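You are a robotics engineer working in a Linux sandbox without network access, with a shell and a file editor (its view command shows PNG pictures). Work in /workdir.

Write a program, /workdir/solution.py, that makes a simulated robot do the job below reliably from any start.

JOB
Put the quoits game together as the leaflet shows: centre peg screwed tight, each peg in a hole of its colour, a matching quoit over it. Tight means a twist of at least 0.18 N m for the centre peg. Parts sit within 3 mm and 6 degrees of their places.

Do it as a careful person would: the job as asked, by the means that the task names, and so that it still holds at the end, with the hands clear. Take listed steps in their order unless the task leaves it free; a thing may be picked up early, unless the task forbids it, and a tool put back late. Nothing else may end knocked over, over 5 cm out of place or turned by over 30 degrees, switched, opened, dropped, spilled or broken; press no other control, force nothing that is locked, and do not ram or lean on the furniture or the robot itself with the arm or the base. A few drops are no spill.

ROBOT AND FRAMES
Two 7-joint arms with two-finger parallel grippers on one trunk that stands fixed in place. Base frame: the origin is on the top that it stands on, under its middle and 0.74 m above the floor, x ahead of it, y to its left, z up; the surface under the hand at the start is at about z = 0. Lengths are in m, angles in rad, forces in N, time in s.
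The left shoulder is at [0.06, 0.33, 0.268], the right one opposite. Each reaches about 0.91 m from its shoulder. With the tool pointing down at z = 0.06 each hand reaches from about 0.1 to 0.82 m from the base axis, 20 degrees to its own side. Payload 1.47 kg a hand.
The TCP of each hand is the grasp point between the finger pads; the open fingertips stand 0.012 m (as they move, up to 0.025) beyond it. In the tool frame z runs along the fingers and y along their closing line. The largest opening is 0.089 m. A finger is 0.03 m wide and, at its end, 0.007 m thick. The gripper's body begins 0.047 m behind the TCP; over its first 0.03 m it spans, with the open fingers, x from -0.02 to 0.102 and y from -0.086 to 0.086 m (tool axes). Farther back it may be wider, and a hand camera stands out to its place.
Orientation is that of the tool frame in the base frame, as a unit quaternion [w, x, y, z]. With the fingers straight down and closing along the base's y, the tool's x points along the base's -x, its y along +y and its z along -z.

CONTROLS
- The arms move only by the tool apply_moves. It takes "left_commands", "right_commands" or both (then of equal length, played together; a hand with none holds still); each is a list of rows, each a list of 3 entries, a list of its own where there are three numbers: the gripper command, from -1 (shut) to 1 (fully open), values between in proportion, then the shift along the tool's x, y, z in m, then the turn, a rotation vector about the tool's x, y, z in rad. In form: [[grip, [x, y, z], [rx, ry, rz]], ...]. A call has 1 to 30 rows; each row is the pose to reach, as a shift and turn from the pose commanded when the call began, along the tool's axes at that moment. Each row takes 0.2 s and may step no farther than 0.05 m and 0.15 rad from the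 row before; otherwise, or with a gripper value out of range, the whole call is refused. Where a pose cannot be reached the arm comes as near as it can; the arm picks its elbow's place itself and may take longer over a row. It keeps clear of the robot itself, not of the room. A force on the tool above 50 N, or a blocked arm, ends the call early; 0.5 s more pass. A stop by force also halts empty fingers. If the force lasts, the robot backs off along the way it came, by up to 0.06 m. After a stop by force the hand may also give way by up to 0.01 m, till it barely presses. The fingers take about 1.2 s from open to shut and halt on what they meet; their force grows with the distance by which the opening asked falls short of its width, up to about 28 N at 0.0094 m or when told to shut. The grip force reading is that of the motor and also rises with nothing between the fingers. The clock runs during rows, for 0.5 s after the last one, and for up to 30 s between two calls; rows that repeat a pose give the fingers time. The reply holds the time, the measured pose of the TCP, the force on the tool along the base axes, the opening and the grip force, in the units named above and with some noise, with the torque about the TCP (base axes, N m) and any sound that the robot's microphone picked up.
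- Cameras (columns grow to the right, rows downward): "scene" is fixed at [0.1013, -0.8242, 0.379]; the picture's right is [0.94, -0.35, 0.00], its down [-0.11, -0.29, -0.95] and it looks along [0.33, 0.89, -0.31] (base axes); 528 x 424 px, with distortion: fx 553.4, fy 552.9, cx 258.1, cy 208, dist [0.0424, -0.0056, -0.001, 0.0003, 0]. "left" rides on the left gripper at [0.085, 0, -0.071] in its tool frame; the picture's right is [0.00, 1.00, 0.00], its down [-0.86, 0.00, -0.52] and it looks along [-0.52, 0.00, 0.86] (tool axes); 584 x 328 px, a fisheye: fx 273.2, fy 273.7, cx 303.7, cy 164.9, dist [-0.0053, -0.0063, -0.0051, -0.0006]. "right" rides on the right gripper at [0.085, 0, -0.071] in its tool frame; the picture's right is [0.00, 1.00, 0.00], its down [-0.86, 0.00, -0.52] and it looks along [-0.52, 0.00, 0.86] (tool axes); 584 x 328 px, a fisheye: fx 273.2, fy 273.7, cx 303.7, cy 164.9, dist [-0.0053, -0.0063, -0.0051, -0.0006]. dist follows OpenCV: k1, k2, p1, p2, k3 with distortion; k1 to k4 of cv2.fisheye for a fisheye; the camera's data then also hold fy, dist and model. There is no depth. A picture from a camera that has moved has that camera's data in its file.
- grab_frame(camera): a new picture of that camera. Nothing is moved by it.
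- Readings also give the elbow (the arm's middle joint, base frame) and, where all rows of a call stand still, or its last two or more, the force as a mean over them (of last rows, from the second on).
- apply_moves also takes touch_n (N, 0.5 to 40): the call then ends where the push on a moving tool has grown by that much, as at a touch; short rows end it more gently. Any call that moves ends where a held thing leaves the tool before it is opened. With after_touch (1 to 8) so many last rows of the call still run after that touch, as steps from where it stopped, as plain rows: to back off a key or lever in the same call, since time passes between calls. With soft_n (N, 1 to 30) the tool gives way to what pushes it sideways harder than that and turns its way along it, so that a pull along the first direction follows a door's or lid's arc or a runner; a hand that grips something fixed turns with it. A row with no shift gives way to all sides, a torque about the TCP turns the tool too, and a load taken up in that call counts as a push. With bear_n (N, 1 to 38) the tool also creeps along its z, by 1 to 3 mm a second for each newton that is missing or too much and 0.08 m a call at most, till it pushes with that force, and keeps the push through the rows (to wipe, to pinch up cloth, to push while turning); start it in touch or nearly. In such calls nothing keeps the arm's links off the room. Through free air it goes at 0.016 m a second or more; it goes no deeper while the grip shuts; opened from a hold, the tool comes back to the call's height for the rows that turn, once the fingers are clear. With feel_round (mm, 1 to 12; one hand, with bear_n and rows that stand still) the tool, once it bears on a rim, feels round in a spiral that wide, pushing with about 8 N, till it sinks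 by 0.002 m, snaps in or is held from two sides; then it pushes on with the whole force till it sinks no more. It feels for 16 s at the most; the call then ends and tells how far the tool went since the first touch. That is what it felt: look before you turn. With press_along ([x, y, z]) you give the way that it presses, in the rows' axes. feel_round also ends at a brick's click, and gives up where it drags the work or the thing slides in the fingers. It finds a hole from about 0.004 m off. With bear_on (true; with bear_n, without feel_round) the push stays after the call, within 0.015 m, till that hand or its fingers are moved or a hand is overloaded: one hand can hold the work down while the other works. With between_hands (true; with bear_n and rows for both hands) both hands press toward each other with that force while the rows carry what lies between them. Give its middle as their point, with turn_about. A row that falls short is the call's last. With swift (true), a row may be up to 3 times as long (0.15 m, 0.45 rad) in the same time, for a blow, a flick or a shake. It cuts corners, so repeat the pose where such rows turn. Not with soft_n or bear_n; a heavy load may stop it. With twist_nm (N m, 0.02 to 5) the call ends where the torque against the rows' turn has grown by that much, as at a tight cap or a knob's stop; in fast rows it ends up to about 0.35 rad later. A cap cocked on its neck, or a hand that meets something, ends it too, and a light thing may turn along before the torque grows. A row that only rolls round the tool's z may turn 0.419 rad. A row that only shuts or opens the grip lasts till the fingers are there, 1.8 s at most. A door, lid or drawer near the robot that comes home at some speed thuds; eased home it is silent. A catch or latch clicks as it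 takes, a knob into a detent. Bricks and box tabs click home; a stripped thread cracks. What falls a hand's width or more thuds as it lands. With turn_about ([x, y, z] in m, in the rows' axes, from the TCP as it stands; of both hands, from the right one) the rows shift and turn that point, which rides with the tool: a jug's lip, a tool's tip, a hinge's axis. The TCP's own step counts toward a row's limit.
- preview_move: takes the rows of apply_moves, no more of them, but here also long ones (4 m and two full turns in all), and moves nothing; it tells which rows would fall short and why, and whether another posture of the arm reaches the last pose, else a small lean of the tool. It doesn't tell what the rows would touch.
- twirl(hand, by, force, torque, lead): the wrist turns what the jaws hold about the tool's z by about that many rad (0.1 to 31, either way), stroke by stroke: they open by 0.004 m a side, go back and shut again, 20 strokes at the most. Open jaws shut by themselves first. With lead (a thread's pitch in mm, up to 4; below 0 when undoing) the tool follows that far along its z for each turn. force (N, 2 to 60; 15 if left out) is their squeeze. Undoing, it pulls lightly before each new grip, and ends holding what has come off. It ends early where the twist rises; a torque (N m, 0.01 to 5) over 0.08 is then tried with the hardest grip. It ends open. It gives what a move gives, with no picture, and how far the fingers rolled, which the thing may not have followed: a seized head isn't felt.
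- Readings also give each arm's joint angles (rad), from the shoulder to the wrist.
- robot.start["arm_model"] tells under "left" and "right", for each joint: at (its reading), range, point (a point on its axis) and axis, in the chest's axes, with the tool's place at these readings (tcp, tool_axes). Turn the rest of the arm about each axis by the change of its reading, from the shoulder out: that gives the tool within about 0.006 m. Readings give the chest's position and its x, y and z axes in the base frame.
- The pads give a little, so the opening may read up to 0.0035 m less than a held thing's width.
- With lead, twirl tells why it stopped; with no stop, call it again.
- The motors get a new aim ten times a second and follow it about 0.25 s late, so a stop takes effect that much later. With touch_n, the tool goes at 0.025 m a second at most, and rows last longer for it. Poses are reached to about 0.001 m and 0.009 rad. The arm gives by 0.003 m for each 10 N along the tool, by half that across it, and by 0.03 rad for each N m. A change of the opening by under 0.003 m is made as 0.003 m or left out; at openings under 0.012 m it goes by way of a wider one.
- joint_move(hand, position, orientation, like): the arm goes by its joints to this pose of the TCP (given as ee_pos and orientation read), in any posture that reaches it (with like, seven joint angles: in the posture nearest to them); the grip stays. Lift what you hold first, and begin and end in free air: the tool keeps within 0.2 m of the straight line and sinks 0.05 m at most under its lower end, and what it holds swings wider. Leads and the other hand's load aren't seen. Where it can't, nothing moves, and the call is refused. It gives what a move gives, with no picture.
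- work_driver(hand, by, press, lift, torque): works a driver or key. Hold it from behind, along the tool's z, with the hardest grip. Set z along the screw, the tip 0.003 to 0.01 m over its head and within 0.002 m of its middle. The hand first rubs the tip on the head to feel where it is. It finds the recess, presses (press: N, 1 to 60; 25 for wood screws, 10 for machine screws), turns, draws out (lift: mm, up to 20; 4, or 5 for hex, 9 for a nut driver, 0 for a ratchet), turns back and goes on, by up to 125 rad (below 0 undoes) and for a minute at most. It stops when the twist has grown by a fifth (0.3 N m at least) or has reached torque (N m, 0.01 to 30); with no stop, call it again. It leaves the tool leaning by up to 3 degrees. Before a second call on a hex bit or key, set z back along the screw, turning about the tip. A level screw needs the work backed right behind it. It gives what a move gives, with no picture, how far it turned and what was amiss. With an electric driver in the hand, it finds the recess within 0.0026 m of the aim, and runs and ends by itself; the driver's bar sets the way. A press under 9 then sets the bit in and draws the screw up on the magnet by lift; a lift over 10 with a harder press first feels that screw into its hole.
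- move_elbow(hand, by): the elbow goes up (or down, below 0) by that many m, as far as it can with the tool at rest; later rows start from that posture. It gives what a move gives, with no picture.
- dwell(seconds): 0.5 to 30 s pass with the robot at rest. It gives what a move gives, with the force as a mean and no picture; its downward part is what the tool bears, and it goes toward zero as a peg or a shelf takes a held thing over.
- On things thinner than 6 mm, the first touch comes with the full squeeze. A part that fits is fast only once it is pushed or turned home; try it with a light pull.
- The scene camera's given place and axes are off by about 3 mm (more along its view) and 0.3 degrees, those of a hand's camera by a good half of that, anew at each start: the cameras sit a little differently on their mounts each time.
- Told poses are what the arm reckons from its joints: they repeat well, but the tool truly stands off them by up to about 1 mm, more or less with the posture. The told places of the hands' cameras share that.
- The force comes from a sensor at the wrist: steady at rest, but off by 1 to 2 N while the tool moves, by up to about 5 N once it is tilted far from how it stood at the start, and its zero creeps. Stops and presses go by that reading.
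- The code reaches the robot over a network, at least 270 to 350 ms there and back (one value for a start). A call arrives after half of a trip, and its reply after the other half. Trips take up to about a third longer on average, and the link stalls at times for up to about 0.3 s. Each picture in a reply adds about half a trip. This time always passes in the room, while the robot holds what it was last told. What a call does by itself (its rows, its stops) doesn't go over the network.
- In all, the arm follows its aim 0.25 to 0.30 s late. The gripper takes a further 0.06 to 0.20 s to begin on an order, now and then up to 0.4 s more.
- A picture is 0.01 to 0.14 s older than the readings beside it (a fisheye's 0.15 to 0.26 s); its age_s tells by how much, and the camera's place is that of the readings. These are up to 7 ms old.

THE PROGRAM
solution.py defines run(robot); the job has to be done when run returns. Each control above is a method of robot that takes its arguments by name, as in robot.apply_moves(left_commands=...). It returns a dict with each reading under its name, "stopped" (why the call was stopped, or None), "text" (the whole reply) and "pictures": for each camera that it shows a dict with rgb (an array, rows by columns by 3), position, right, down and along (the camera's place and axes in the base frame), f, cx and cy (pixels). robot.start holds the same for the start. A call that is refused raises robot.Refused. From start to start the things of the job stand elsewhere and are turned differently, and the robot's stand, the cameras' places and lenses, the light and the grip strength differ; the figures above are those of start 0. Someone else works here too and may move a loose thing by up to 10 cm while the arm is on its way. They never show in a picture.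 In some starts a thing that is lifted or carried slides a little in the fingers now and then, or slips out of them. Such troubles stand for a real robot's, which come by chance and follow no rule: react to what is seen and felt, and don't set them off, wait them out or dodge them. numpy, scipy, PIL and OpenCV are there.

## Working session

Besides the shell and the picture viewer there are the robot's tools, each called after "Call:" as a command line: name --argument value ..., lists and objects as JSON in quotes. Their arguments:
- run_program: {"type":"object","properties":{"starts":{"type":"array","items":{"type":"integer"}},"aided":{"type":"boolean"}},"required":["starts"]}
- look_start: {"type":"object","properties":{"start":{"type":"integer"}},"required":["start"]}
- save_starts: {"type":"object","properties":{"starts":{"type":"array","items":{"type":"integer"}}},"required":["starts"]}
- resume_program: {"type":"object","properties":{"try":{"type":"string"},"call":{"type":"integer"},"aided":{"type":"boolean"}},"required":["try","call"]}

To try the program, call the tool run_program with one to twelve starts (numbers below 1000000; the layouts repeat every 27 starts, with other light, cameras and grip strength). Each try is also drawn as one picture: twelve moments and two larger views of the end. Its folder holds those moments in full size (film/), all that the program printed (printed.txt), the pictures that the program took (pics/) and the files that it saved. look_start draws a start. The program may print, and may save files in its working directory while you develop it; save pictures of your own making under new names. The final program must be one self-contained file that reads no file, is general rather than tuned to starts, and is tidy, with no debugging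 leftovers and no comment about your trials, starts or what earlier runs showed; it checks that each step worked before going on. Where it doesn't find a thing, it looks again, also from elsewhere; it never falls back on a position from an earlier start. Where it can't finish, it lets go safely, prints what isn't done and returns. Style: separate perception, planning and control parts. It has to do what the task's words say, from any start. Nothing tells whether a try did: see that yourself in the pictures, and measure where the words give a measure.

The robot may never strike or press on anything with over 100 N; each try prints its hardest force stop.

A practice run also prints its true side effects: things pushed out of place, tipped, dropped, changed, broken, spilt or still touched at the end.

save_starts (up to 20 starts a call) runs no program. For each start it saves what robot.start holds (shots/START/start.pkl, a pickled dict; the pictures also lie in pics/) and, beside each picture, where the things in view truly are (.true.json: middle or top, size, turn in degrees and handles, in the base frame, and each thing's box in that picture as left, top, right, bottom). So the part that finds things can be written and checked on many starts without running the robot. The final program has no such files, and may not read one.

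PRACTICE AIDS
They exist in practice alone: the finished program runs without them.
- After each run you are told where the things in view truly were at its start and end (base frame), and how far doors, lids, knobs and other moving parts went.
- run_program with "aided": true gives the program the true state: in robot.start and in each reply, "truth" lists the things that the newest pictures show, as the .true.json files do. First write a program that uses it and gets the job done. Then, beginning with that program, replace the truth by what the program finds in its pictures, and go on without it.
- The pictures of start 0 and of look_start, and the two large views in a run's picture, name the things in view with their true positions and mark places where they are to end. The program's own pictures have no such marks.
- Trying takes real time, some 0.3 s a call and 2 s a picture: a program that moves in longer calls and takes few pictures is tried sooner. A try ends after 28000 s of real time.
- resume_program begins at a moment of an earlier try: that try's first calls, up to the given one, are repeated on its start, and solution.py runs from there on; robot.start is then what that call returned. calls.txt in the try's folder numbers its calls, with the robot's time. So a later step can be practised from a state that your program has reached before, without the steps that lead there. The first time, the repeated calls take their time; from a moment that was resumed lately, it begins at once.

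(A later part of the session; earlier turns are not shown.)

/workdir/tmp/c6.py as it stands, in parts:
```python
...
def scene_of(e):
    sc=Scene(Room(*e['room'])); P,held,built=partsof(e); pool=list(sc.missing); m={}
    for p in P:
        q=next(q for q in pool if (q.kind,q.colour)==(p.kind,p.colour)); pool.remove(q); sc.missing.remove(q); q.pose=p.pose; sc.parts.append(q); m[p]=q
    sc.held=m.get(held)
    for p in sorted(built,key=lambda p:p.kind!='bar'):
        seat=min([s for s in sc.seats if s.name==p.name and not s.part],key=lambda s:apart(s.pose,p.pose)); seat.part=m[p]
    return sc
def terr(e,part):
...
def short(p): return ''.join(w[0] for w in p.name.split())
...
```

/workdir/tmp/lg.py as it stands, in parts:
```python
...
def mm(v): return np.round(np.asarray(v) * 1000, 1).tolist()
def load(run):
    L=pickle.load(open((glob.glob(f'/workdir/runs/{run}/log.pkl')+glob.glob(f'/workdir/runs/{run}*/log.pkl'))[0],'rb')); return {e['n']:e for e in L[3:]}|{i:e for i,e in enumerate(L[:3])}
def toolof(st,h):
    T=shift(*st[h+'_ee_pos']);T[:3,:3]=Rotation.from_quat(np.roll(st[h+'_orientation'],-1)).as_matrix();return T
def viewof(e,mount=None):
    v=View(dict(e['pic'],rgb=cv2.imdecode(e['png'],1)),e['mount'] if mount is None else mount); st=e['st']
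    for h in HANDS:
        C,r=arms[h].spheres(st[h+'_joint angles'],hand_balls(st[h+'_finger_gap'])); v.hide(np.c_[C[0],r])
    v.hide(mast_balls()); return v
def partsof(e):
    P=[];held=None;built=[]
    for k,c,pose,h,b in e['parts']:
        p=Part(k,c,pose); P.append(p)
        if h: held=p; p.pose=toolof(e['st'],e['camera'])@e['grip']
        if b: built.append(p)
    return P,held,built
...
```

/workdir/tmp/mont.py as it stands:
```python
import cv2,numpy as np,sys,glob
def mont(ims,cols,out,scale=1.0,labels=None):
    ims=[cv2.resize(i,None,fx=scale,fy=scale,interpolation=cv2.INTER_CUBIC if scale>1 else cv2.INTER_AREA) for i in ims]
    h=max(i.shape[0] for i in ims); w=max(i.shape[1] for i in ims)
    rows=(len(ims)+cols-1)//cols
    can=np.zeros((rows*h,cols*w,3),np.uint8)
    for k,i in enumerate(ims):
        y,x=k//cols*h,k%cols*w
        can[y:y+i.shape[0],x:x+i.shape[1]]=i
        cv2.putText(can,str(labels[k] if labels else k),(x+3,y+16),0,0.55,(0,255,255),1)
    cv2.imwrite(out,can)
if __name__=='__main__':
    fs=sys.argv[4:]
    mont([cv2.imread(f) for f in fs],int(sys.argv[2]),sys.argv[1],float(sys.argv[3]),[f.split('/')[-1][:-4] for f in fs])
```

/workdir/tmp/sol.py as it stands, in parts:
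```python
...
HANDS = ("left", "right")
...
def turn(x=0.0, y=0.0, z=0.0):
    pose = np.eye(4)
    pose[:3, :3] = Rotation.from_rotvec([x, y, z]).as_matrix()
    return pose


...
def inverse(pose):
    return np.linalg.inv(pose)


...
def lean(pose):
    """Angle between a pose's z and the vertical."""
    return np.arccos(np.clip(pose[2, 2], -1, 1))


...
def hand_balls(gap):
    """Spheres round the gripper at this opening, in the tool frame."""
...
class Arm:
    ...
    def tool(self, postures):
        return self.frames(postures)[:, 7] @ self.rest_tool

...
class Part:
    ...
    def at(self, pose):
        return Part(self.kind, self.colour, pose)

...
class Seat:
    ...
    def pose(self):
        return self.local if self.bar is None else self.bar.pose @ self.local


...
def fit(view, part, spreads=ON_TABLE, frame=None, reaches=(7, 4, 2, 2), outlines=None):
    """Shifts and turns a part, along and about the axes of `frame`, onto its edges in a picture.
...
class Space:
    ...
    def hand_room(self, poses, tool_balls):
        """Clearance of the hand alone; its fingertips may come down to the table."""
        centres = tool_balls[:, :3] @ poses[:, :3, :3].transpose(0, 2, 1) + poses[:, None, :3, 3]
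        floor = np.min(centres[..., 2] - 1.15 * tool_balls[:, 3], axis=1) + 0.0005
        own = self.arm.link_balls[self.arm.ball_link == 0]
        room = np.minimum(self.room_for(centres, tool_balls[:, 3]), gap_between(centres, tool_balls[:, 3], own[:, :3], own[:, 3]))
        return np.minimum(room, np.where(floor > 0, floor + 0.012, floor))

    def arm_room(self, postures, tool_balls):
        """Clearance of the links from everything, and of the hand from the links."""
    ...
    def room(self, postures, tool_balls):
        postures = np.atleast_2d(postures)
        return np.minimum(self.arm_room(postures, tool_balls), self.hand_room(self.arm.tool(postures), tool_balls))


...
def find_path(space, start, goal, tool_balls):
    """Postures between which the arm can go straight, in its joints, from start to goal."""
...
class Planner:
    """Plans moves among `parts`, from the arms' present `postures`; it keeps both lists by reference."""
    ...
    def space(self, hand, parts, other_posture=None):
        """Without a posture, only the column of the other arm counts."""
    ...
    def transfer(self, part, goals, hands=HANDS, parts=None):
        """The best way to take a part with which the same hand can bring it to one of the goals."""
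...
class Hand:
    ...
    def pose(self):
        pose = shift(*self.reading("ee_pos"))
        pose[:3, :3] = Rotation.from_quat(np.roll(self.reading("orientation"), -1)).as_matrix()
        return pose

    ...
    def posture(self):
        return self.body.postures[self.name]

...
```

```bash
cd /workdir; sed -n '/p41 c213\] TAKE red peg/,/PUT BACK/p' runs/013_start16/printed.txt | cut -c1-200; echo; sed -n '/p59 c305\] TAKE red peg/,/thud/p' runs/013_start16/printed.txt | grep -v "miss\|press" | cut -c1-170 | head -60
```

```text
[ 442  615 p41 c213] TAKE red peg right cost 1.1 at [0.064 0.198 0.055] tilt 18 q [ 1.6  0.1  0.   2.  -0.4  0.9  1.4]
[ 453  629 p42 c219]   track lb[1.7,-0.7,0.0]y0.2 h[1.7,0.1,-0.0]y0.3 rp[0.7,-1.0,0.0]
[ 464  643 p42 c223]   took True 0.0178 24.3
[ 464  643 p42 c223]  BRING [[0.252, 0.148], [0.468, 0.149]]
[ 492  686 p43 c236]   in hand 0.73 d [-0.4, 0.2, -0.1] rot [-0.2, 0.5, -0.1] origin moved [0.3, 0.5, 0.1] [0.6,-0.4,-0.4]t0/0.7
[ 492  686 p43 c236]   track ub[1.0,0.6,0.0]y-0.1 bq[1.7,0.9,0.0] lb[1.0,0.6,0.0]y-0.0
[ 495  690 p43 c237]   q [ 0.8  0.4  0.1  1.8 -0.2  0.7  0.5]
[ 499  699 p44 c239]   in hand 0.43 d [0.5, 0.8, 0.1] rot [0.1, 0.7, 0.0] origin moved [1.3, 0.7, 0.4] [1.7,-0.6,-0.2]t1/0.8
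[ 499  699 p44 c239]   seat True [0.8,0.7,-0.0]y-0.3 [466.8, 149.2]
[ 504  706 p44 c241]    touch True [-0.1, 0.1, 14.8] F [0.6, 0.4, 0.2]
[ 504  709 p45 c242]   in hand 0.55 d [-1.2, -0.4, -0.3] rot [-0.2, 1.6, -0.1] origin moved [0.9, -0.1, 0.2] [1.4,-0.7,-0.0]t2/1.4
[ 504  709 p45 c242]   seat True [1.1,1.1,-0.0]y-0.4 [467.1, 149.3]
[ 504  709 p45 c242]    miss aim [0.0, 0.0] at [0.4, 0.6]
[ 509  716 p45 c244]    touch True [0.6, -0.5, 14.8] F [0.5, 0.3, 0.5]
[ 509  719 p46 c245]   in hand 0.49 d [-3.3, -0.9, -0.9] rot [-0.1, 3.9, -0.0] origin moved [1.7, -0.8, 0.2] [-0.3,-0.4,0.0]t3/4.1
[ 509  719 p46 c245]   seat True [0.5,1.1,0.0]y-0.5 [466.5, 149.2]
[ 509  719 p46 c245]    miss aim [0.0, -0.2] at [2.2, 0.9]
[ 516  729 p46 c248]    touch True [0.5, 0.7, 15.0] F [0.7, -0.2, 0.0]
[ 516  732 p47 c249]   in hand 0.55 d [4.8, 1.1, 0.9] rot [0.1, -5.3, 0.0] origin moved [-2.0, 0.9, -1.0] [1.3,0.2,0.4]t7/5.3
[ 516  732 p47 c249]   seat True [0.9,2.6,-0.0]y-1.3 [466.9, 149.1]
[ 516  732 p47 c249]    miss aim [0.0, -0.2] at [-1.3, -1.3]
[ 524  744 p47 c253]    touch True [-0.1, 0.8, 15.8] F [0.9, -0.2, 0.4]
[ 524  747 p48 c254]   in hand 0.50 d [-0.0, 0.0, -0.0] rot [0.1, 0.1, 0.0] origin moved [0.1, -0.1, 0.0] [2.0,-0.2,0.2]t2/0.3
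[ 524  747 p48 c254]   seat True [1.1,0.7,-0.0]y-0.2 [467.1, 149.3]
[ 524  747 p48 c254]    miss aim [0.0, -0.2] at [-0.3, 0.5]
[ 529  755 p48 c256]    touch True [-0.0, -0.4, 15.3] F [0.3, 0.0, 0.2]
[ 529  757 p49 c257]   in hand 0.53 d [0.3, -0.9, 0.1] rot [0.2, -0.4, 0.0] origin moved [-0.2, -1.2, -0.0] [1.3,0.8,0.1]t2/0.2
[ 529  757 p49 c257]   seat True [1.0,0.8,-0.0]y-0.4 [467.0, 149.1]
[ 529  757 p49 c257]    miss aim [0.0, -0.2] at [-0.7, 0.5]
[ 536  770 p49 c261]    touch True [0.6, -0.0, 15.2] F [0.6, -0.3, 0.1]
[ 536  772 p50 c262]   in hand 0.54 d [0.2, -0.2, 0.0] rot [0.2, -0.6, 0.0] origin moved [-0.6, -0.4, -0.2] [0.9,1.0,0.0]t1/0.1
[ 536  772 p50 c262]   seat True [0.9,0.8,0.0]y-0.2 [466.9, 149.4]
[ 536  772 p50 c262]    miss aim [0.0, -0.2] at [-0.1, -0.5]
[ 541  781 p50 c264]    touch True [-0.4, -0.0, 14.9] F [0.4, -0.2, -0.2]
[ 541  783 p51 c265]   in hand 0.45 d [-1.0, 0.1, -0.3] rot [0.0, 1.2, 0.0] origin moved [0.5, 0.1, 0.1] [0.6,-0.1,0.0]t1/1.0
[ 541  783 p51 c265]   seat True [0.9,1.0,0.0]y-0.3 [466.9, 149.5]
[ 541  783 p51 c265]    miss aim [0.4, -0.2] at [0.5, -0.1]
[ 546  792 p51 c267]    touch True [-0.2, 0.1, 15.0] F [0.9, -0.1, 0.5]
[ 546  794 p52 c268]   in hand 0.53 d [-1.4, -0.1, -0.4] rot [0.3, -14.6, 0.1] origin moved [-19.3, -0.5, -7.9] [-7.3,-3.9,0.7]t3/14.8
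[ 546  794 p52 c268]   seat True [0.9,1.0,0.0]y-0.4 [466.9, 149.2]
[ 546  794 p52 c268]    miss aim [-0.6, -0.2] at [-19.0, -9.8]
[ 552  804 p52 c270]    touch True [-0.1, 0.5, 13.4] F [0.6, -0.2, 0.1]
[ 552  806 p53 c271]   in hand 0.53 d [1.5, 0.2, 0.9] rot [0.0, 13.0, 0.0] origin moved [17.2, 0.2, 8.0] [0.2,0.4,0.2]t12/13.1
[ 552  807 p53 c271]   seat False [0.9,1.0,0.0]y-0.4 [466.9, 149.2]
[ 552  807 p53 c271]   track ub[1.2,0.6,0.0]y0.1 bq[2.2,-0.2,0.0]
Trouble: the lower bar is not seen under the red peg
[ 559  817 p53 c272] PUT BACK

[ 632  922 p59 c305] TAKE red peg right cost 2.8 at [0.106 0.225 0.055] tilt 18 q [ 1.1  0.2  0.5  2.1 -0.4  0.7 -2.4]
[ 647  939 p60 c311]   track lb[1.6,-0.5,0.0]y0.1 ub[1.6,-0.5,0.0]y-0.7 h[1.1,0.8,-0.0]y1.2 rp[0.7,0.5,0.0]
[ 659  952 p60 c315]   took True 0.0178 23.7
[ 659  952 p60 c315]  BRING [[0.252, 0.148]]
[ 680  986 p61 c325]   in hand 0.72 d [0.5, 1.4, -0.2] rot [0.1, -0.2, -0.0] origin moved [0.3, 1.3, -0.1] [1.5,0.3,-0.6]
[ 680  987 p61 c325]   track ub[1.9,0.0,-0.0]y-0.8 lb[1.9,0.0,0.0]y0.2
[ 683  990 p61 c326]   q [ 1.3  0.4  0.   1.7 -0.2  1.3 -0.7]
[ 687  998 p62 c328]   in hand 0.64 d [4.0, 0.2, -1.2] rot [0.2, -4.3, -0.1] origin moved [-1.5, -0.1, 0.1] [0.5,1.5,0.4]t1/3.8
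[ 687  998 p62 c328]   seat True [1.7,-0.4,-0.0]y0.2 [251.7, 148.2]
[ 694 1007 p62 c332]    touch True [0.2, 0.4, 15.0] F [0.0, -0.6, -0.6]
[ 694 1010 p63 c333]   in hand 0.56 d [6.9, 0.0, -1.6] rot [-0.0, -6.8, 0.0] origin moved [-1.9, 0.0, 0.2] [-0.8,4.8,-0.1]t5/6.7
[ 694 1010 p63 c333]   seat True [1.8,-0.2,0.0]y0.2 [251.8, 148.4]
[ 700 1020 p63 c336]    touch True [-0.1, 0.0, 14.9] F [0.4, -0.5, -0.2]
[ 700 1023 p64 c337]   in hand 0.57 d [5.8, -0.2, -0.7] rot [0.1, -5.6, -0.0] origin moved [-1.4, -0.2, 0.7] [-3.1,7.4,0.2]t11/5.8
[ 700 1023 p64 c337]   seat True [1.3,0.1,0.0]y0.2 [251.3, 148.6]
[ 708 1036 p64 c341]    touch True [0.3, 0.9, 14.5] F [0.5, -0.3, 0.1]
[ 708 1039 p65 c342]   in hand 0.52 d [-0.9, 0.2, 0.0] rot [0.1, 1.3, -0.0] origin moved [0.8, 0.1, -0.4] [-2.1,7.0,2.2]t17/1.7
[ 708 1039 p65 c342]   seat True [1.4,0.2,-0.0]y0.2 [251.4, 148.8]
[ 716 1052 p65 c346]    touch True [-0.1, 0.6, 15.1] F [0.5, -0.5, 0.2]
[ 716 1055 p66 c347]   in hand 0.54 d [-6.2, -0.0, 0.3] rot [-0.0, 7.5, 0.0] origin moved [3.2, -0.0, -2.6] [-1.7,4.9,3.1]t15/7.3
[ 716 1055 p66 c347]   seat True [1.4,0.0,-0.0]y0.2 [251.4, 148.6]
[ 722 1066 p66 c350]    touch True [-0.3, 0.3, 15.1] F [0.3, -0.7, -0.5]
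[ 722 1068 p67 c351]   in hand 0.63 d [-1.5, -0.3, 0.2] rot [-0.1, 1.4, 0.0] origin moved [0.3, -0.2, -0.3] [-1.4,4.8,3.2]t8/1.9
[ 722 1068 p67 c351]   seat True [1.4,-0.2,0.0]y0.1 [251.4, 148.6]
[ 728 1078 p67 c353]    touch True [-0.2, 0.4, 6.9] F [-0.1, 0.1, -0.4]
[ 743 1117 p68 c364]   in hand 0.58 d [0.5, -0.1, -0.1] rot [-0.1, -1.6, 0.0] origin moved [-1.4, -0.0, 0.4] [-1.1,4.1,2.7]t4/1.8
[ 743 1117 p68 c364]   seat True [1.5,-0.4,-0.0]y-0.4 [252.5, 146.5]
[ 752 1133 p68 c368]    touch True [-0.2, 0.8, 7.3] F [0.8, 0.2, 0.1]
[ 767 1169 p69 c379]   in hand 0.59 d [4.1, 0.2, -0.7] rot [0.1, -6.1, -0.0] origin moved [-3.6, 0.1, 0.9] [-1.2,6.0,1.8]t4/6.2
[ 767 1169 p69 c379]   seat True [1.2,0.4,0.0]y0.1 [253.2, 144.4]
[ 772 1176 p69 c381]    touch True [0.2, 0.2, 16.4] F [0.5, -0.2, -0.4]
[ 772 1179 p70 c382]   in hand 0.55 d [1.2, 0.1, -0.1] rot [0.1, -1.6, -0.0] origin moved [-0.8, -0.0, 0.3] [-1.8,5.8,1.1]t10/1.7
[ 772 1179 p70 c382]   seat True [0.9,0.4,-0.0]y0.1 [253.0, 144.4]
[ 777 1188 p70 c384]    touch True [0.3, 1.0, 15.4] F [0.3, -0.5, -0.4]
[ 777 1190 p71 c385]   in hand 0.50 d [1.0, 0.0, -0.0] rot [0.2, -1.3, -0.0] origin moved [-0.7, -0.2, 0.3] [-1.2,7.2,0.8]t12/1.1
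[ 777 1190 p71 c385]   seat True [0.8,0.7,0.0]y0.1 [252.8, 144.7]
[ 785 1203 p71 c389]    touch True [0.2, 1.2, 15.0] F [0.5, -0.2, -0.1]
[ 785 1206 p72 c390]   in hand 0.52 d [0.4, 0.0, -0.0] rot [-0.2, -0.6, 0.0] origin moved [-0.4, 0.3, 0.1] [-1.3,6.6,0.9]t13/0.4
[ 785 1206 p72 c390]   seat True [0.8,0.7,-0.0]y0.1 [252.8, 144.7]
[ 791 1216 p72 c393]    touch True [0.1, 0.4, 14.6] F [0.7, -0.6, 0.0]
[ 791 1219 p73 c394]   in hand 0.49 d [-1.5, 0.2, 0.0] rot [-0.0, 1.5, 0.0] origin moved [0.4, 0.2, -0.4] [-1.0,5.9,1.2]t14/1.7
[ 791 1219 p73 c394]   seat True [1.0,0.5,-0.0]y0.1 [253.1, 144.5]
[ 798 1228 p73 c398]    touch True [0.2, 0.8, 15.4] F [1.1, -1.0, -0.5]
[ 798 1231 p74 c399]   in hand 0.53 d [0.7, -0.3, -0.0] rot [0.1, -0.1, -0.0] origin moved [0.5, -0.4, 0.0] [-2.0,6.3,1.1]t12/0.4
[ 798 1231 p74 c399]   seat True [0.7,0.8,-0.0]y0.1 [252.7, 144.7]
[ 804 1241 p74 c401]    touch True [-0.0, 0.2, 14.9] F [0.7, -0.5, -0.3]
[ 804 1244 p75 c402]   in hand 0.53 d [-1.9, 0.2, 0.0] rot [0.1, 1.9, -0.0] origin moved [0.4, 0.0, -0.5] [-0.8,5.5,1.4]t13/2.1
[ 804 1244 p75 c402]   seat True [0.8,0.6,0.0]y0.1 [252.8, 144.5]
[ 811 1254 p75 c406]    touch True [0.1, -0.0, 15.3] F [0.7, -0.6, 0.0]
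[ 811 1257 p76 c407]   in hand 0.54 d [-0.8, 0.0, 0.1] rot [0.0, 0.7, -0.0] origin moved [0.1, -0.0, -0.1] [-1.3,4.8,1.2]t10/0.6
[ 811 1257 p76 c407]   seat True [0.9,0.3,0.0]y0.1 [252.9, 144.4]
[ 816 1264 p76 c409]    touch True [0.6, 0.5, 15.4] F [0.6, -0.6, -0.3]
[ 816 1267 p77 c410]   in hand 0.54 d [-3.8, 0.4, 0.3] rot [-0.0, 4.4, 0.0] origin moved [1.8, 0.4, -1.1] [0.2,3.4,2.0]t10/4.5
[ 816 1267 p77 c410]   seat True [1.1,0.5,0.0]y0.0 [253.1, 144.5]
[ 825 1278 p77 c414]    touch True [0.9, 0.6, 5.6] F [0.9, 0.0, -0.1]
[ 833 1291 p77 c419]   let go at [253.4, 144.1, 7.4] F [0.1, -0.2, -0.2]
[ 835 1293 p77 c420]    SOUND {'heard': 'thud'}
```

```bash
cd /workdir/tmp; python3 lg.py 013_start16 43,44,46,52,62,66 2 760
```

```text
(no output)
```

View /workdir/tmp/a.jpg

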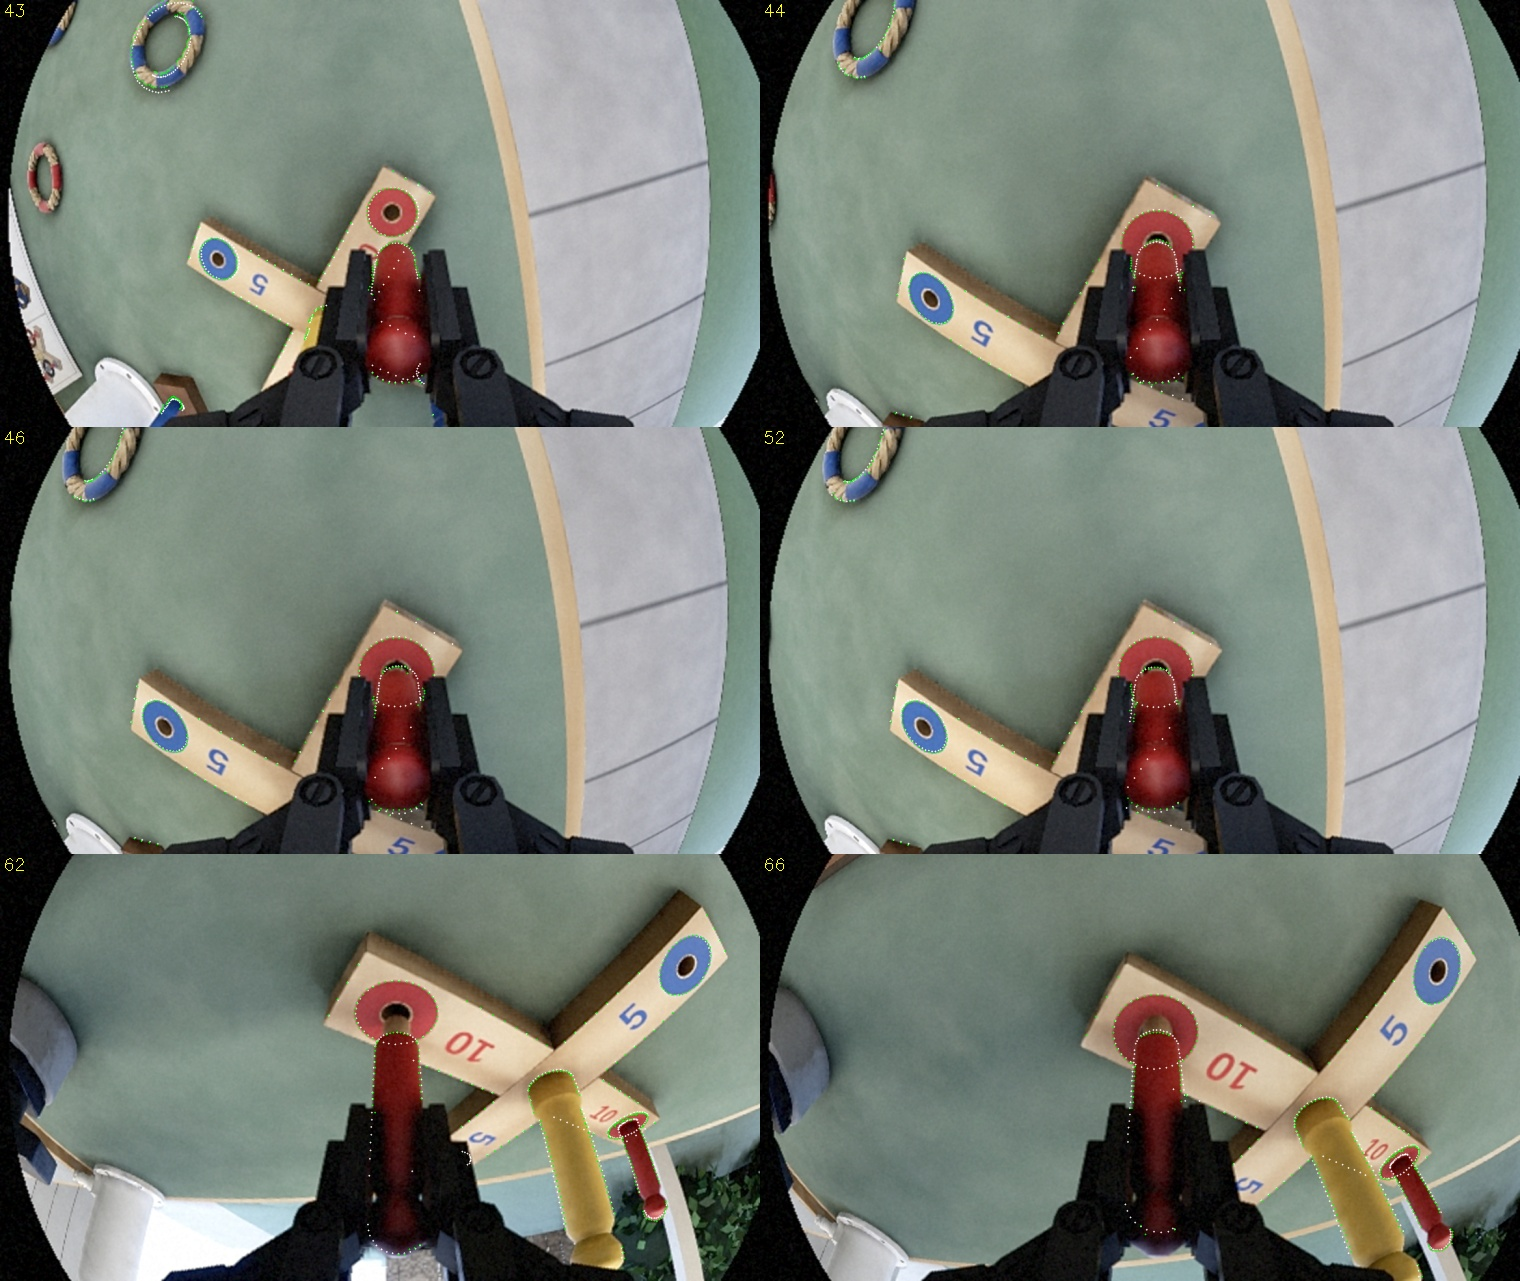

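```bash
cd /workdir/tmp; cat > p1.py <<'P'
from c6 import *
L=load('013_start2'); e=L[11]; sc=scene_of(e)
post={h:np.array(e['st'][h+'_joint angles']) for h in HANDS}
pl=Planner(arms,sc.room,sc.parts,post); print(post, sc.room)
r=pl.transfer(sc.upper,[sc.seats[1].pose]); print(r.hand,r.posture.round(2),'park',r.park.round(2))
sp=pl.space('right',sc.parts,post['left']); hb=hand_balls(.058)
print('room',sp.room(np.array([post['right'],r.park]),hb))
print('parks',pl.parks['right'][0].round(2)[:,:2].tolist())
qs=np.linspace(post['right'],r.park,15); print(sp.arm_room(qs,hb).round(3)); print(sp.hand_room(arms['right'].tool(qs),hb).round(3)); print(arms['right'].tool(qs)[:,:3,3].round(2))
t=time.time(); print(find_path(sp,post['right'],r.park,hb),time.time()-t)
P
python3 p1.py
```

```text
{'left': array([-1.342, -0.302, -0.045,  1.801, -0.012,  1.599,  0.012]), 'right': array([ 0.86 , -0.133,  0.087,  2.487,  0.012,  0.789, -0.892])} Room(table=array([[-0.70710678,  0.70710678,  0.        ,  0.397     ],
       [-0.70710678, -0.70710678,  0.        ,  0.193     ],
       [ 0.        ,  0.        ,  1.        ,  0.        ],
       [ 0.        ,  0.        ,  0.        ,  1.        ]]), half_size=array([0.67599408, 0.40870772]), leaflet=array([[-0.72443287,  0.68934535,  0.        ,  0.61944984],
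       [-0.68934535, -0.72443287,  0.        , -0.00656929],
       [ 0.        ,  0.        ,  1.        ,  0.        ],
       [ 0.        ,  0.        ,  0.        ,  1.        ]]))
left [-0.58 -0.17 -0.    2.53 -0.    0.78 -0.1 ] park [-2.1 -0.3  0.   1.8  0.   1.6  0. ]
room [0.04 0.04]
parks [[-2.8, -0.45], [-2.8, 0.2], [-2.8, -0.3], [-2.45, -0.45], [-2.45, 0.2], [-2.45, -0.3], [-2.1, -0.45], [-2.1, 0.2], [-2.1, -0.3], [-1.75, -0.45], [0.0, -0.45], [0.35, -0.45], [0.35, -0.3], [0.7, -0.45], [0.7, 0.2], [0.7, -0.3], [1.05, -0.45], [1.05, 0.2], [1.05, -0.3], [1.4, -0.45], [1.4, 0.2], [1.4, -0.3], [2.45, -0.45], [2.8, -0.45], [2.8, -0.3]]
[ 0.04   0.04   0.04   0.036 -0.035 -0.056 -0.056 -0.056 -0.056 -0.056 -0.056 -0.056 -0.022  0.04   0.04 ]
[ 0.05   0.05   0.015  0.012 -0.039 -0.04  -0.04  -0.04  -0.04  -0.04  -0.04  -0.04  -0.03   0.031  0.05 ]
[[ 0.29 -0.02  0.13]
 [ 0.35 -0.07  0.15]
 [ 0.41 -0.13  0.17]
 [ 0.45 -0.21  0.19]
 [ 0.47 -0.3   0.21]
 [ 0.47 -0.39  0.23]
 [ 0.45 -0.48  0.25]
 [ 0.41 -0.56  0.27]
 [ 0.35 -0.63  0.29]
 [ 0.28 -0.68  0.32]
 [ 0.2  -0.72  0.34]
 [ 0.11 -0.73  0.36]
 [ 0.02 -0.73  0.38]
 [-0.06 -0.71  0.4 ]
 [-0.14 -0.66  0.42]]
None 2.2522971630096436
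```

```bash
cd /workdir/tmp; cat t5.py | head -50; cat layouts.py | head -30; ls *.pkl
```

```text
from dbg import *
from layouts import truth
ims=[]
def setup(k):
    st=pickle.load(open(f'shots/{k}/start.pkl','rb')); T=truth(k)
    parts=[p for p in map(tpart,T) if p]
    if not any(p.kind=='holder' for p in parts):
        P=np.array([p.middle for p in parts if p.kind=='peg']); d=P[0]-P[1]; parts.append(Part('holder','brown',flat_pose(*P.mean(0)[:2],np.arctan2(d[1],d[0]))))
    try: L=pickle.load(open(f'runs/010_start{k}/log.pkl','rb'))
    except: L=[(c,st,p) for c,p in st['pictures'].items()]
    lf=[t for t in T if t['name']=='leaflet']
    if len(L)>3: room=find_room(ColourMap([mkview(s,p) for c,s,p in L],(0.25,0),0.95,0.004))
    else:
        t=lf[0]; yaw=np.radians(t['yaw']); 
        if np.array([-np.sin(yaw),np.cos(yaw)])@(np.array(t['centre'][:2])-np.mean([p.middle[:2] for p in parts],0))<0: yaw+=np.pi
        leaf=flat_pose(*t['centre'][:2],yaw); ty=np.round(yaw/(np.pi/4))*np.pi/4
        room=Room(flat_pose(*t['centre'][:2],ty)@shift(0,.11-.407),np.array([.62,.407]),leaf)
    return st,Planner(arms,room,parts,{h:np.array(st[h+'_joint angles']) for h in HANDS})
def plot(pl,site=None,extra=()):
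    S=230; im=np.full((400,400,3),255,np.uint8); P=lambda x,y:(int(200-y*S),int(270-x*S))
    sq=np.array([[1,1,0],[1,-1,0],[-1,-1,0],[-1,1,0]]); r=pl.room
    cv2.polylines(im,[np.array([P(*p[:2]) for p in carry(r.table,sq*[*r.half_size,0])])],True,(0,120,0),1)
    col=dict(red=(0,0,255),blue=(255,0,0),yellow=(0,180,220),brown=(60,90,130))
    for b in fixed_shadow(pl): cv2.circle(im,P(*b[:2]),int(b[3]*S),(170,170,170),-1)
    if site is not None:
        for b in moved_balls(site,footprint()): cv2.circle(im,P(*b[:2]),int(b[3]*S),(150,255,150),-1)
    for p in list(pl.parts)[::-1]+list(extra):
        for b in shadow(p): cv2.circle(im,P(*b[:2]),max(1,int(b[3]*S)),col[p.colour],1)
    cv2.rectangle(im,(0,0),(399,399),(0,0,0),1); return im
if __name__=='__main__':
  for k in map(int,sys.argv[1:]):
    st,pl=setup(k); t=time.time()
    try: site=choose_site(pl)
    except Trouble as e: site=None; print(e)
    t=time.time()-t
    print(k,'t%.0f'%t,'parks',[len(pl.parks[h][0]) for h in HANDS],'start room',[pl.space(h,pl.parts,pl.postures[other_hand(h)]).room(pl.postures[h]+np.linspace(-3,3,13)[:,None]*np.eye(7)[6],hand_balls(FULL_GAP)).min().round(3).item() for h in HANDS],' '.join('%s:%s'%(p.name[:1]+p.name.split()[-1][:1],'/'.join('%.1f'%pl.picking_cost(h,p) for h in HANDS).replace('inf','-')) for p in pl.parts if p.kind!='holder'),flush=True)
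    ims.append(plot(pl,site))
  mont(ims,5,'tmp/a%s.png'%sys.argv[1],labels=sys.argv[1:])
import json,glob,numpy as np,cv2,pickle,sys
sys.path.insert(0,'tmp')
from mont import mont
def truth(k):
    T={}
    out=[]
    for f in glob.glob(f'shots/{k}/pics/*.true.json'):
        for t in json.load(open(f))['things']:
            key=(t['name'],tuple(t['centre']))
            if key not in T: T[key]=1; out.append(t)
    return out
if __name__=='__main__':
  ims=[]
  for k in range(27):
    S=160; im=np.full((330,330,3),255,np.uint8)
    P=lambda x,y:(int(165-y*S),int(215-x*S))
    for y in (.33,-.33):
        cv2.circle(im,P(.06,y),int(.065*S),(0,0,0),1)
        cv2.circle(im,P(.06,y),int(.215*S),(200,200,200),1)
        cv2.circle(im,P(.06,y),int(.725*S),(200,200,200),1)
    cv2.circle(im,P(0,0),int(.05*S),(0,0,0),-1)
    for t in truth(k):
        n=t['name']; x,y,_=t['centre']; a=np.radians(t['yaw']); l,w,_=t['size']
        col=(255,0,0) if 'blue' in n or 'upper' in n else (0,0,255) if 'red' in n or 'lower' in n else (0,180,220) if 'centre' in n else (80,80,80)
        if 'quoit' in n: cv2.circle(im,P(x,y),int(.04*S),col,2)
        elif n.endswith(' peg'): cv2.circle(im,P(x,y),3,col,-1)
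        else:
            c,s=np.cos(a),np.sin(a)
            pts=np.array([P(x+c*i*l/2-s*j*w/2,y+s*i*l/2+c*j*w/2) for i,j in((1,1),(1,-1),(-1,-1),(-1,1))])
            cv2.polylines(im,[pts],True,col,1)
mount0.pkl
```

```bash
cd /workdir/tmp; cat > r1.py <<'P'
from c6 import *
import sol
# rods in hand: fixed pitch hypotheses
for run in ('013_start21','013_start16','012_start21'):
    L=load(run); prev=None
    for n,e in L.items():
        if not e['parts']: continue
        P,held,built=partsof(e)
        if not held or not held.is_rod or held.pose[2,3]<.08 or held.lying: continue
        v=viewof(e); tool=toolof(e['st'],e['camera']); out=[]
        for pitch in (0,-.06,.06,-.12,.12,-.25,.25):
            slid=held.at(tool@turn(y=pitch)@inverse(tool)@held.pose)
            s,f=fit(v,slid,(.003,.002,.003,0,0,0),tool); out.append((s,f))
        f=out[0][1]
        print(run,n,short(held),'tilt %.0f'%np.degrees(np.pi-lean(tool)),' '.join('%.2f'%s for s,_ in out),'moved',mm((f.pose-held.pose)[:3,3]),'err',terr(e,f),'prior',terr(e,held))
P
python3 r1.py
```

```text
013_start21 17 cp tilt 46 0.58 0.54 0.60 0.49 0.51 0.36 0.16 moved [-1.8, 2.4, -0.3] err [-1.6,2.3,-1.2] prior [0.3,-0.1,-1.0]
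013_start21 20 cp tilt 0 0.69 0.61 0.73 0.33 0.44 0.33 0.22 moved [-0.6, -1.1, -0.5] err [-1.3,0.4,-0.6] prior [-0.7,1.4,-0.1]
013_start21 32 bp tilt 0 0.91 0.84 0.86 0.60 0.51 0.19 0.27 moved [0.3, -1.1, 0.3] err [-0.9,-0.3,0.1] prior [-1.3,0.8,-0.2]
013_start21 36 bp tilt 0 0.88 0.74 0.75 0.48 0.33 0.25 0.25 moved [0.4, 0.4, 0.5] err [-0.4,-0.1,0.5] prior [-0.8,-0.5,0.0]
013_start21 40 rp tilt 0 0.93 0.91 0.86 0.59 0.28 0.23 0.21 moved [-0.4, 0.0, -0.9] err [-2.2,0.7,-0.9] prior [-1.9,0.7,0.0]
013_start21 44 rp tilt 0 0.88 0.81 0.80 0.52 0.37 0.35 0.23 moved [0.1, -0.5, -0.2] err [-2.1,-0.8,0.3] prior [-2.2,-0.4,0.5]
013_start16 22 cp tilt 47 0.92 0.90 0.92 0.69 0.39 0.15 0.31 moved [0.6, -0.7, 0.9] err [1.0,-0.9,0.7] prior [0.4,-0.2,-0.2]
013_start16 25 cp tilt 0 0.67 0.62 0.81 0.41 0.65 0.32 0.24 moved [0.5, -1.0, -0.0] err [-0.4,0.6,-0.1] prior [-0.9,1.6,-0.1]
013_start16 39 bp tilt 0 0.86 0.76 0.84 0.54 0.30 0.38 0.29 moved [0.9, -0.0, 0.8] err [0.7,-0.4,0.5] prior [-0.1,-0.4,-0.3]
013_start16 43 rp tilt 18 0.74 0.62 0.73 0.23 0.40 0.21 0.31 moved [0.8, 0.0, 1.8] err [1.4,-0.1,1.4] prior [0.5,-0.1,-0.4]
013_start16 54 rp tilt 18 0.88 0.72 0.83 0.54 0.21 0.22 0.16 moved [-1.2, -0.1, -1.0] err [-0.3,-0.2,-0.6]t1/0.1 prior [0.9,-0.1,0.4]t1/0.1
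013_start16 57 rp tilt 0 0.92 0.60 0.87 0.60 0.85 0.37 0.28 moved [0.2, -0.3, 0.0] err [-1.2,0.6,0.4] prior [-1.4,0.9,0.4]
013_start16 61 rp tilt 18 0.71 0.75 0.69 0.68 0.69 0.45 0.23 moved [1.8, -0.4, -1.6] err [2.3,-1.2,-2.2] prior [0.5,-0.8,-0.6]
013_start16 80 bp tilt 18 0.88 0.86 0.85 0.60 0.88 0.54 0.33 moved [0.1, -0.2, 0.5] err [-0.4,-0.1,0.4] prior [-0.5,0.1,-0.1]
012_start21 42 cp tilt 56 0.70 0.68 0.62 0.63 0.45 0.16 0.16 moved [-1.7, -1.8, -0.1] err [-0.7,-2.0,1.0] prior [1.0,-0.2,1.1]
012_start21 45 cp tilt 0 0.63 0.66 0.70 0.40 0.40 0.36 0.26 moved [0.0, 0.0, -0.4] err [-2.3,-0.2,-1.3] prior [-2.3,-0.2,-0.9]
012_start21 58 bp tilt 0 0.80 0.74 0.84 0.50 0.37 0.10 0.28 moved [0.6, 1.3, 2.2] err [0.2,0.6,2.5] prior [-0.4,-0.7,0.3]
012_start21 62 bp tilt 0 0.90 0.83 0.85 0.54 0.47 0.14 0.25 moved [-0.2, -0.8, 0.3] err [-2.3,-0.1,0.8] prior [-2.1,0.7,0.5]
012_start21 66 rp tilt 0 0.92 0.67 0.88 0.59 0.40 0.38 0.24 moved [-0.3, -0.5, 0.5] err [-1.8,-0.1,0.9] prior [-1.5,0.4,0.4]
012_start21 73 rp tilt 2 0.96 0.83 0.88 0.60 0.30 0.28 0.22 moved [-0.3, 0.1, -0.1] err [-2.1,-0.3,-0.3] prior [-1.8,-0.5,-0.2]
012_start21 75 rp tilt 0 0.88 0.84 0.84 0.50 0.30 0.24 0.21 moved [-0.6, -0.2, -0.3] err [-2.5,1.3,-0.4]t1/0.1 prior [-1.9,1.4,-0.1]t1/0.1
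012_start21 82 rp tilt 4 0.83 0.75 0.90 0.77 0.27 0.27 0.30 moved [-0.3, 1.0, 2.4] err [-0.2,-1.0,1.5]t1/0.3 prior [0.1,-1.9,-0.9]t1/0.3
012_start21 84 rp tilt 0 0.90 0.79 0.54 0.60 0.30 0.44 0.20 moved [-1.5, 1.4, -3.9] err [-1.1,0.8,0.7] prior [0.4,-0.6,4.6]
012_start21 91 rp tilt 1 0.84 0.77 0.82 0.58 0.37 0.24 0.21 moved [0.1, 0.7, 0.9] err [-1.5,1.4,0.5] prior [-1.6,0.7,-0.4]
012_start21 93 rp tilt 0 0.81 0.74 0.84 0.52 0.52 0.38 0.36 moved [-0.8, -0.5, 0.2] err [-1.2,0.8,-0.0] prior [-0.5,1.3,-0.2]
012_start21 94 rp tilt 0 0.83 0.84 0.83 0.60 0.44 0.32 0.23 moved [0.2, -0.2, 0.1] err [-0.6,1.6,-0.4]t1/0.2 prior [-0.7,1.8,-0.5]t1/0.2
012_start21 96 rp tilt 0 0.87 0.88 0.81 0.86 0.26 0.51 0.15 moved [-2.9, -0.1, -2.0] err [-3.2,-0.1,-2.3] prior [-0.3,0.1,-0.3]
012_start21 103 rp tilt 3 0.82 0.64 0.81 0.43 0.86 0.22 0.23 moved [0.2, -1.5, 2.6] err [-0.8,-1.5,2.6]t2/0.3 prior [-1.0,0.1,0.0]t2/0.3
012_start21 105 rp tilt 0 0.79 0.73 0.83 0.47 0.46 0.20 0.20 moved [0.6, -1.4, 0.5] err [-1.3,-1.1,-0.2] prior [-1.9,0.3,-0.7]
012_start21 112 rp tilt 1 0.92 0.78 0.87 0.50 0.37 0.42 0.22 moved [-0.7, -0.6, 1.3] err [-0.4,-0.4,1.3]t1/0.2 prior [0.3,0.2,0.1]t1/0.2
012_start21 114 rp tilt 0 0.93 0.84 0.84 0.52 0.57 0.34 0.27 moved [0.8, -0.5, 0.6] err [-2.0,-1.5,-0.1] prior [-2.8,-1.0,-0.7]
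012_start21 121 rp tilt 0 0.66 0.74 0.80 0.37 0.25 0.43 0.18 moved [-1.3, 0.7, -1.3] err [-2.3,0.5,-1.3] prior [-1.0,-0.2,-0.0]
012_start21 123 rp tilt 0 0.83 0.83 0.79 0.59 0.60 0.49 0.35 moved [-1.6, 0.2, 0.3] err [-0.8,1.6,0.4]t1/0.0 prior [0.7,1.4,0.1]t1/0.0
012_start21 130 rp tilt 2 0.96 0.62 0.88 0.50 0.42 0.48 0.19 moved [0.3, 0.0, 1.7] err [-1.0,0.3,1.8]t1/0.1 prior [-1.3,0.3,0.1]t1/0.1
012_start21 132 rp tilt 0 0.96 0.71 0.92 0.67 0.91 0.36 0.37 moved [-1.4, -0.7, 0.8] err [-0.6,1.3,0.8] prior [0.7,2.0,-0.0]
012_start21 139 rp tilt 1 0.88 0.71 0.85 0.53 0.75 0.30 0.20 moved [0.3, -0.3, -0.1] err [-2.4,0.8,0.3]t1/0.2 prior [-2.7,1.1,0.4]t1/0.2
012_start21 141 rp tilt 0 0.82 0.84 0.80 0.54 0.40 0.25 0.31 moved [0.8, -0.5, 0.8] err [-0.5,-2.0,0.4] prior [-1.4,-1.6,-0.4]
012_start21 148 rp tilt 3 0.66 0.74 0.88 0.58 0.35 0.46 0.25 moved [-0.5, -0.5, 1.8] err [0.0,-1.2,1.9]t2/0.1 prior [0.5,-0.7,0.1]t2/0.1
012_start21 150 rp tilt 0 0.84 0.83 0.88 0.85 0.79 0.36 0.20 moved [-0.8, -1.6, -3.9] err [-3.2,-3.1,-4.3]t1/0.4 prior [-2.3,-1.5,-0.4]t1/0.4
012_start21 157 rp tilt 1 0.87 0.94 0.85 0.53 0.33 0.42 0.14 moved [-0.2, -0.8, 1.8] err [-0.6,-0.7,1.9]t1/0.1 prior [-0.4,0.2,0.1]t1/0.1
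012_start21 159 rp tilt 0 0.81 0.74 0.76 0.49 0.31 0.22 0.29 moved [0.1, -0.2, 1.0] err [-0.6,-1.4,0.7] prior [-0.7,-1.2,-0.3]
012_start21 165 rp tilt 0 0.75 0.69 0.76 0.36 0.85 0.18 0.28 moved [-1.7, -0.0, 0.9] err [3.5,1.1,-6.0] prior [5.1,1.1,-6.9]
```

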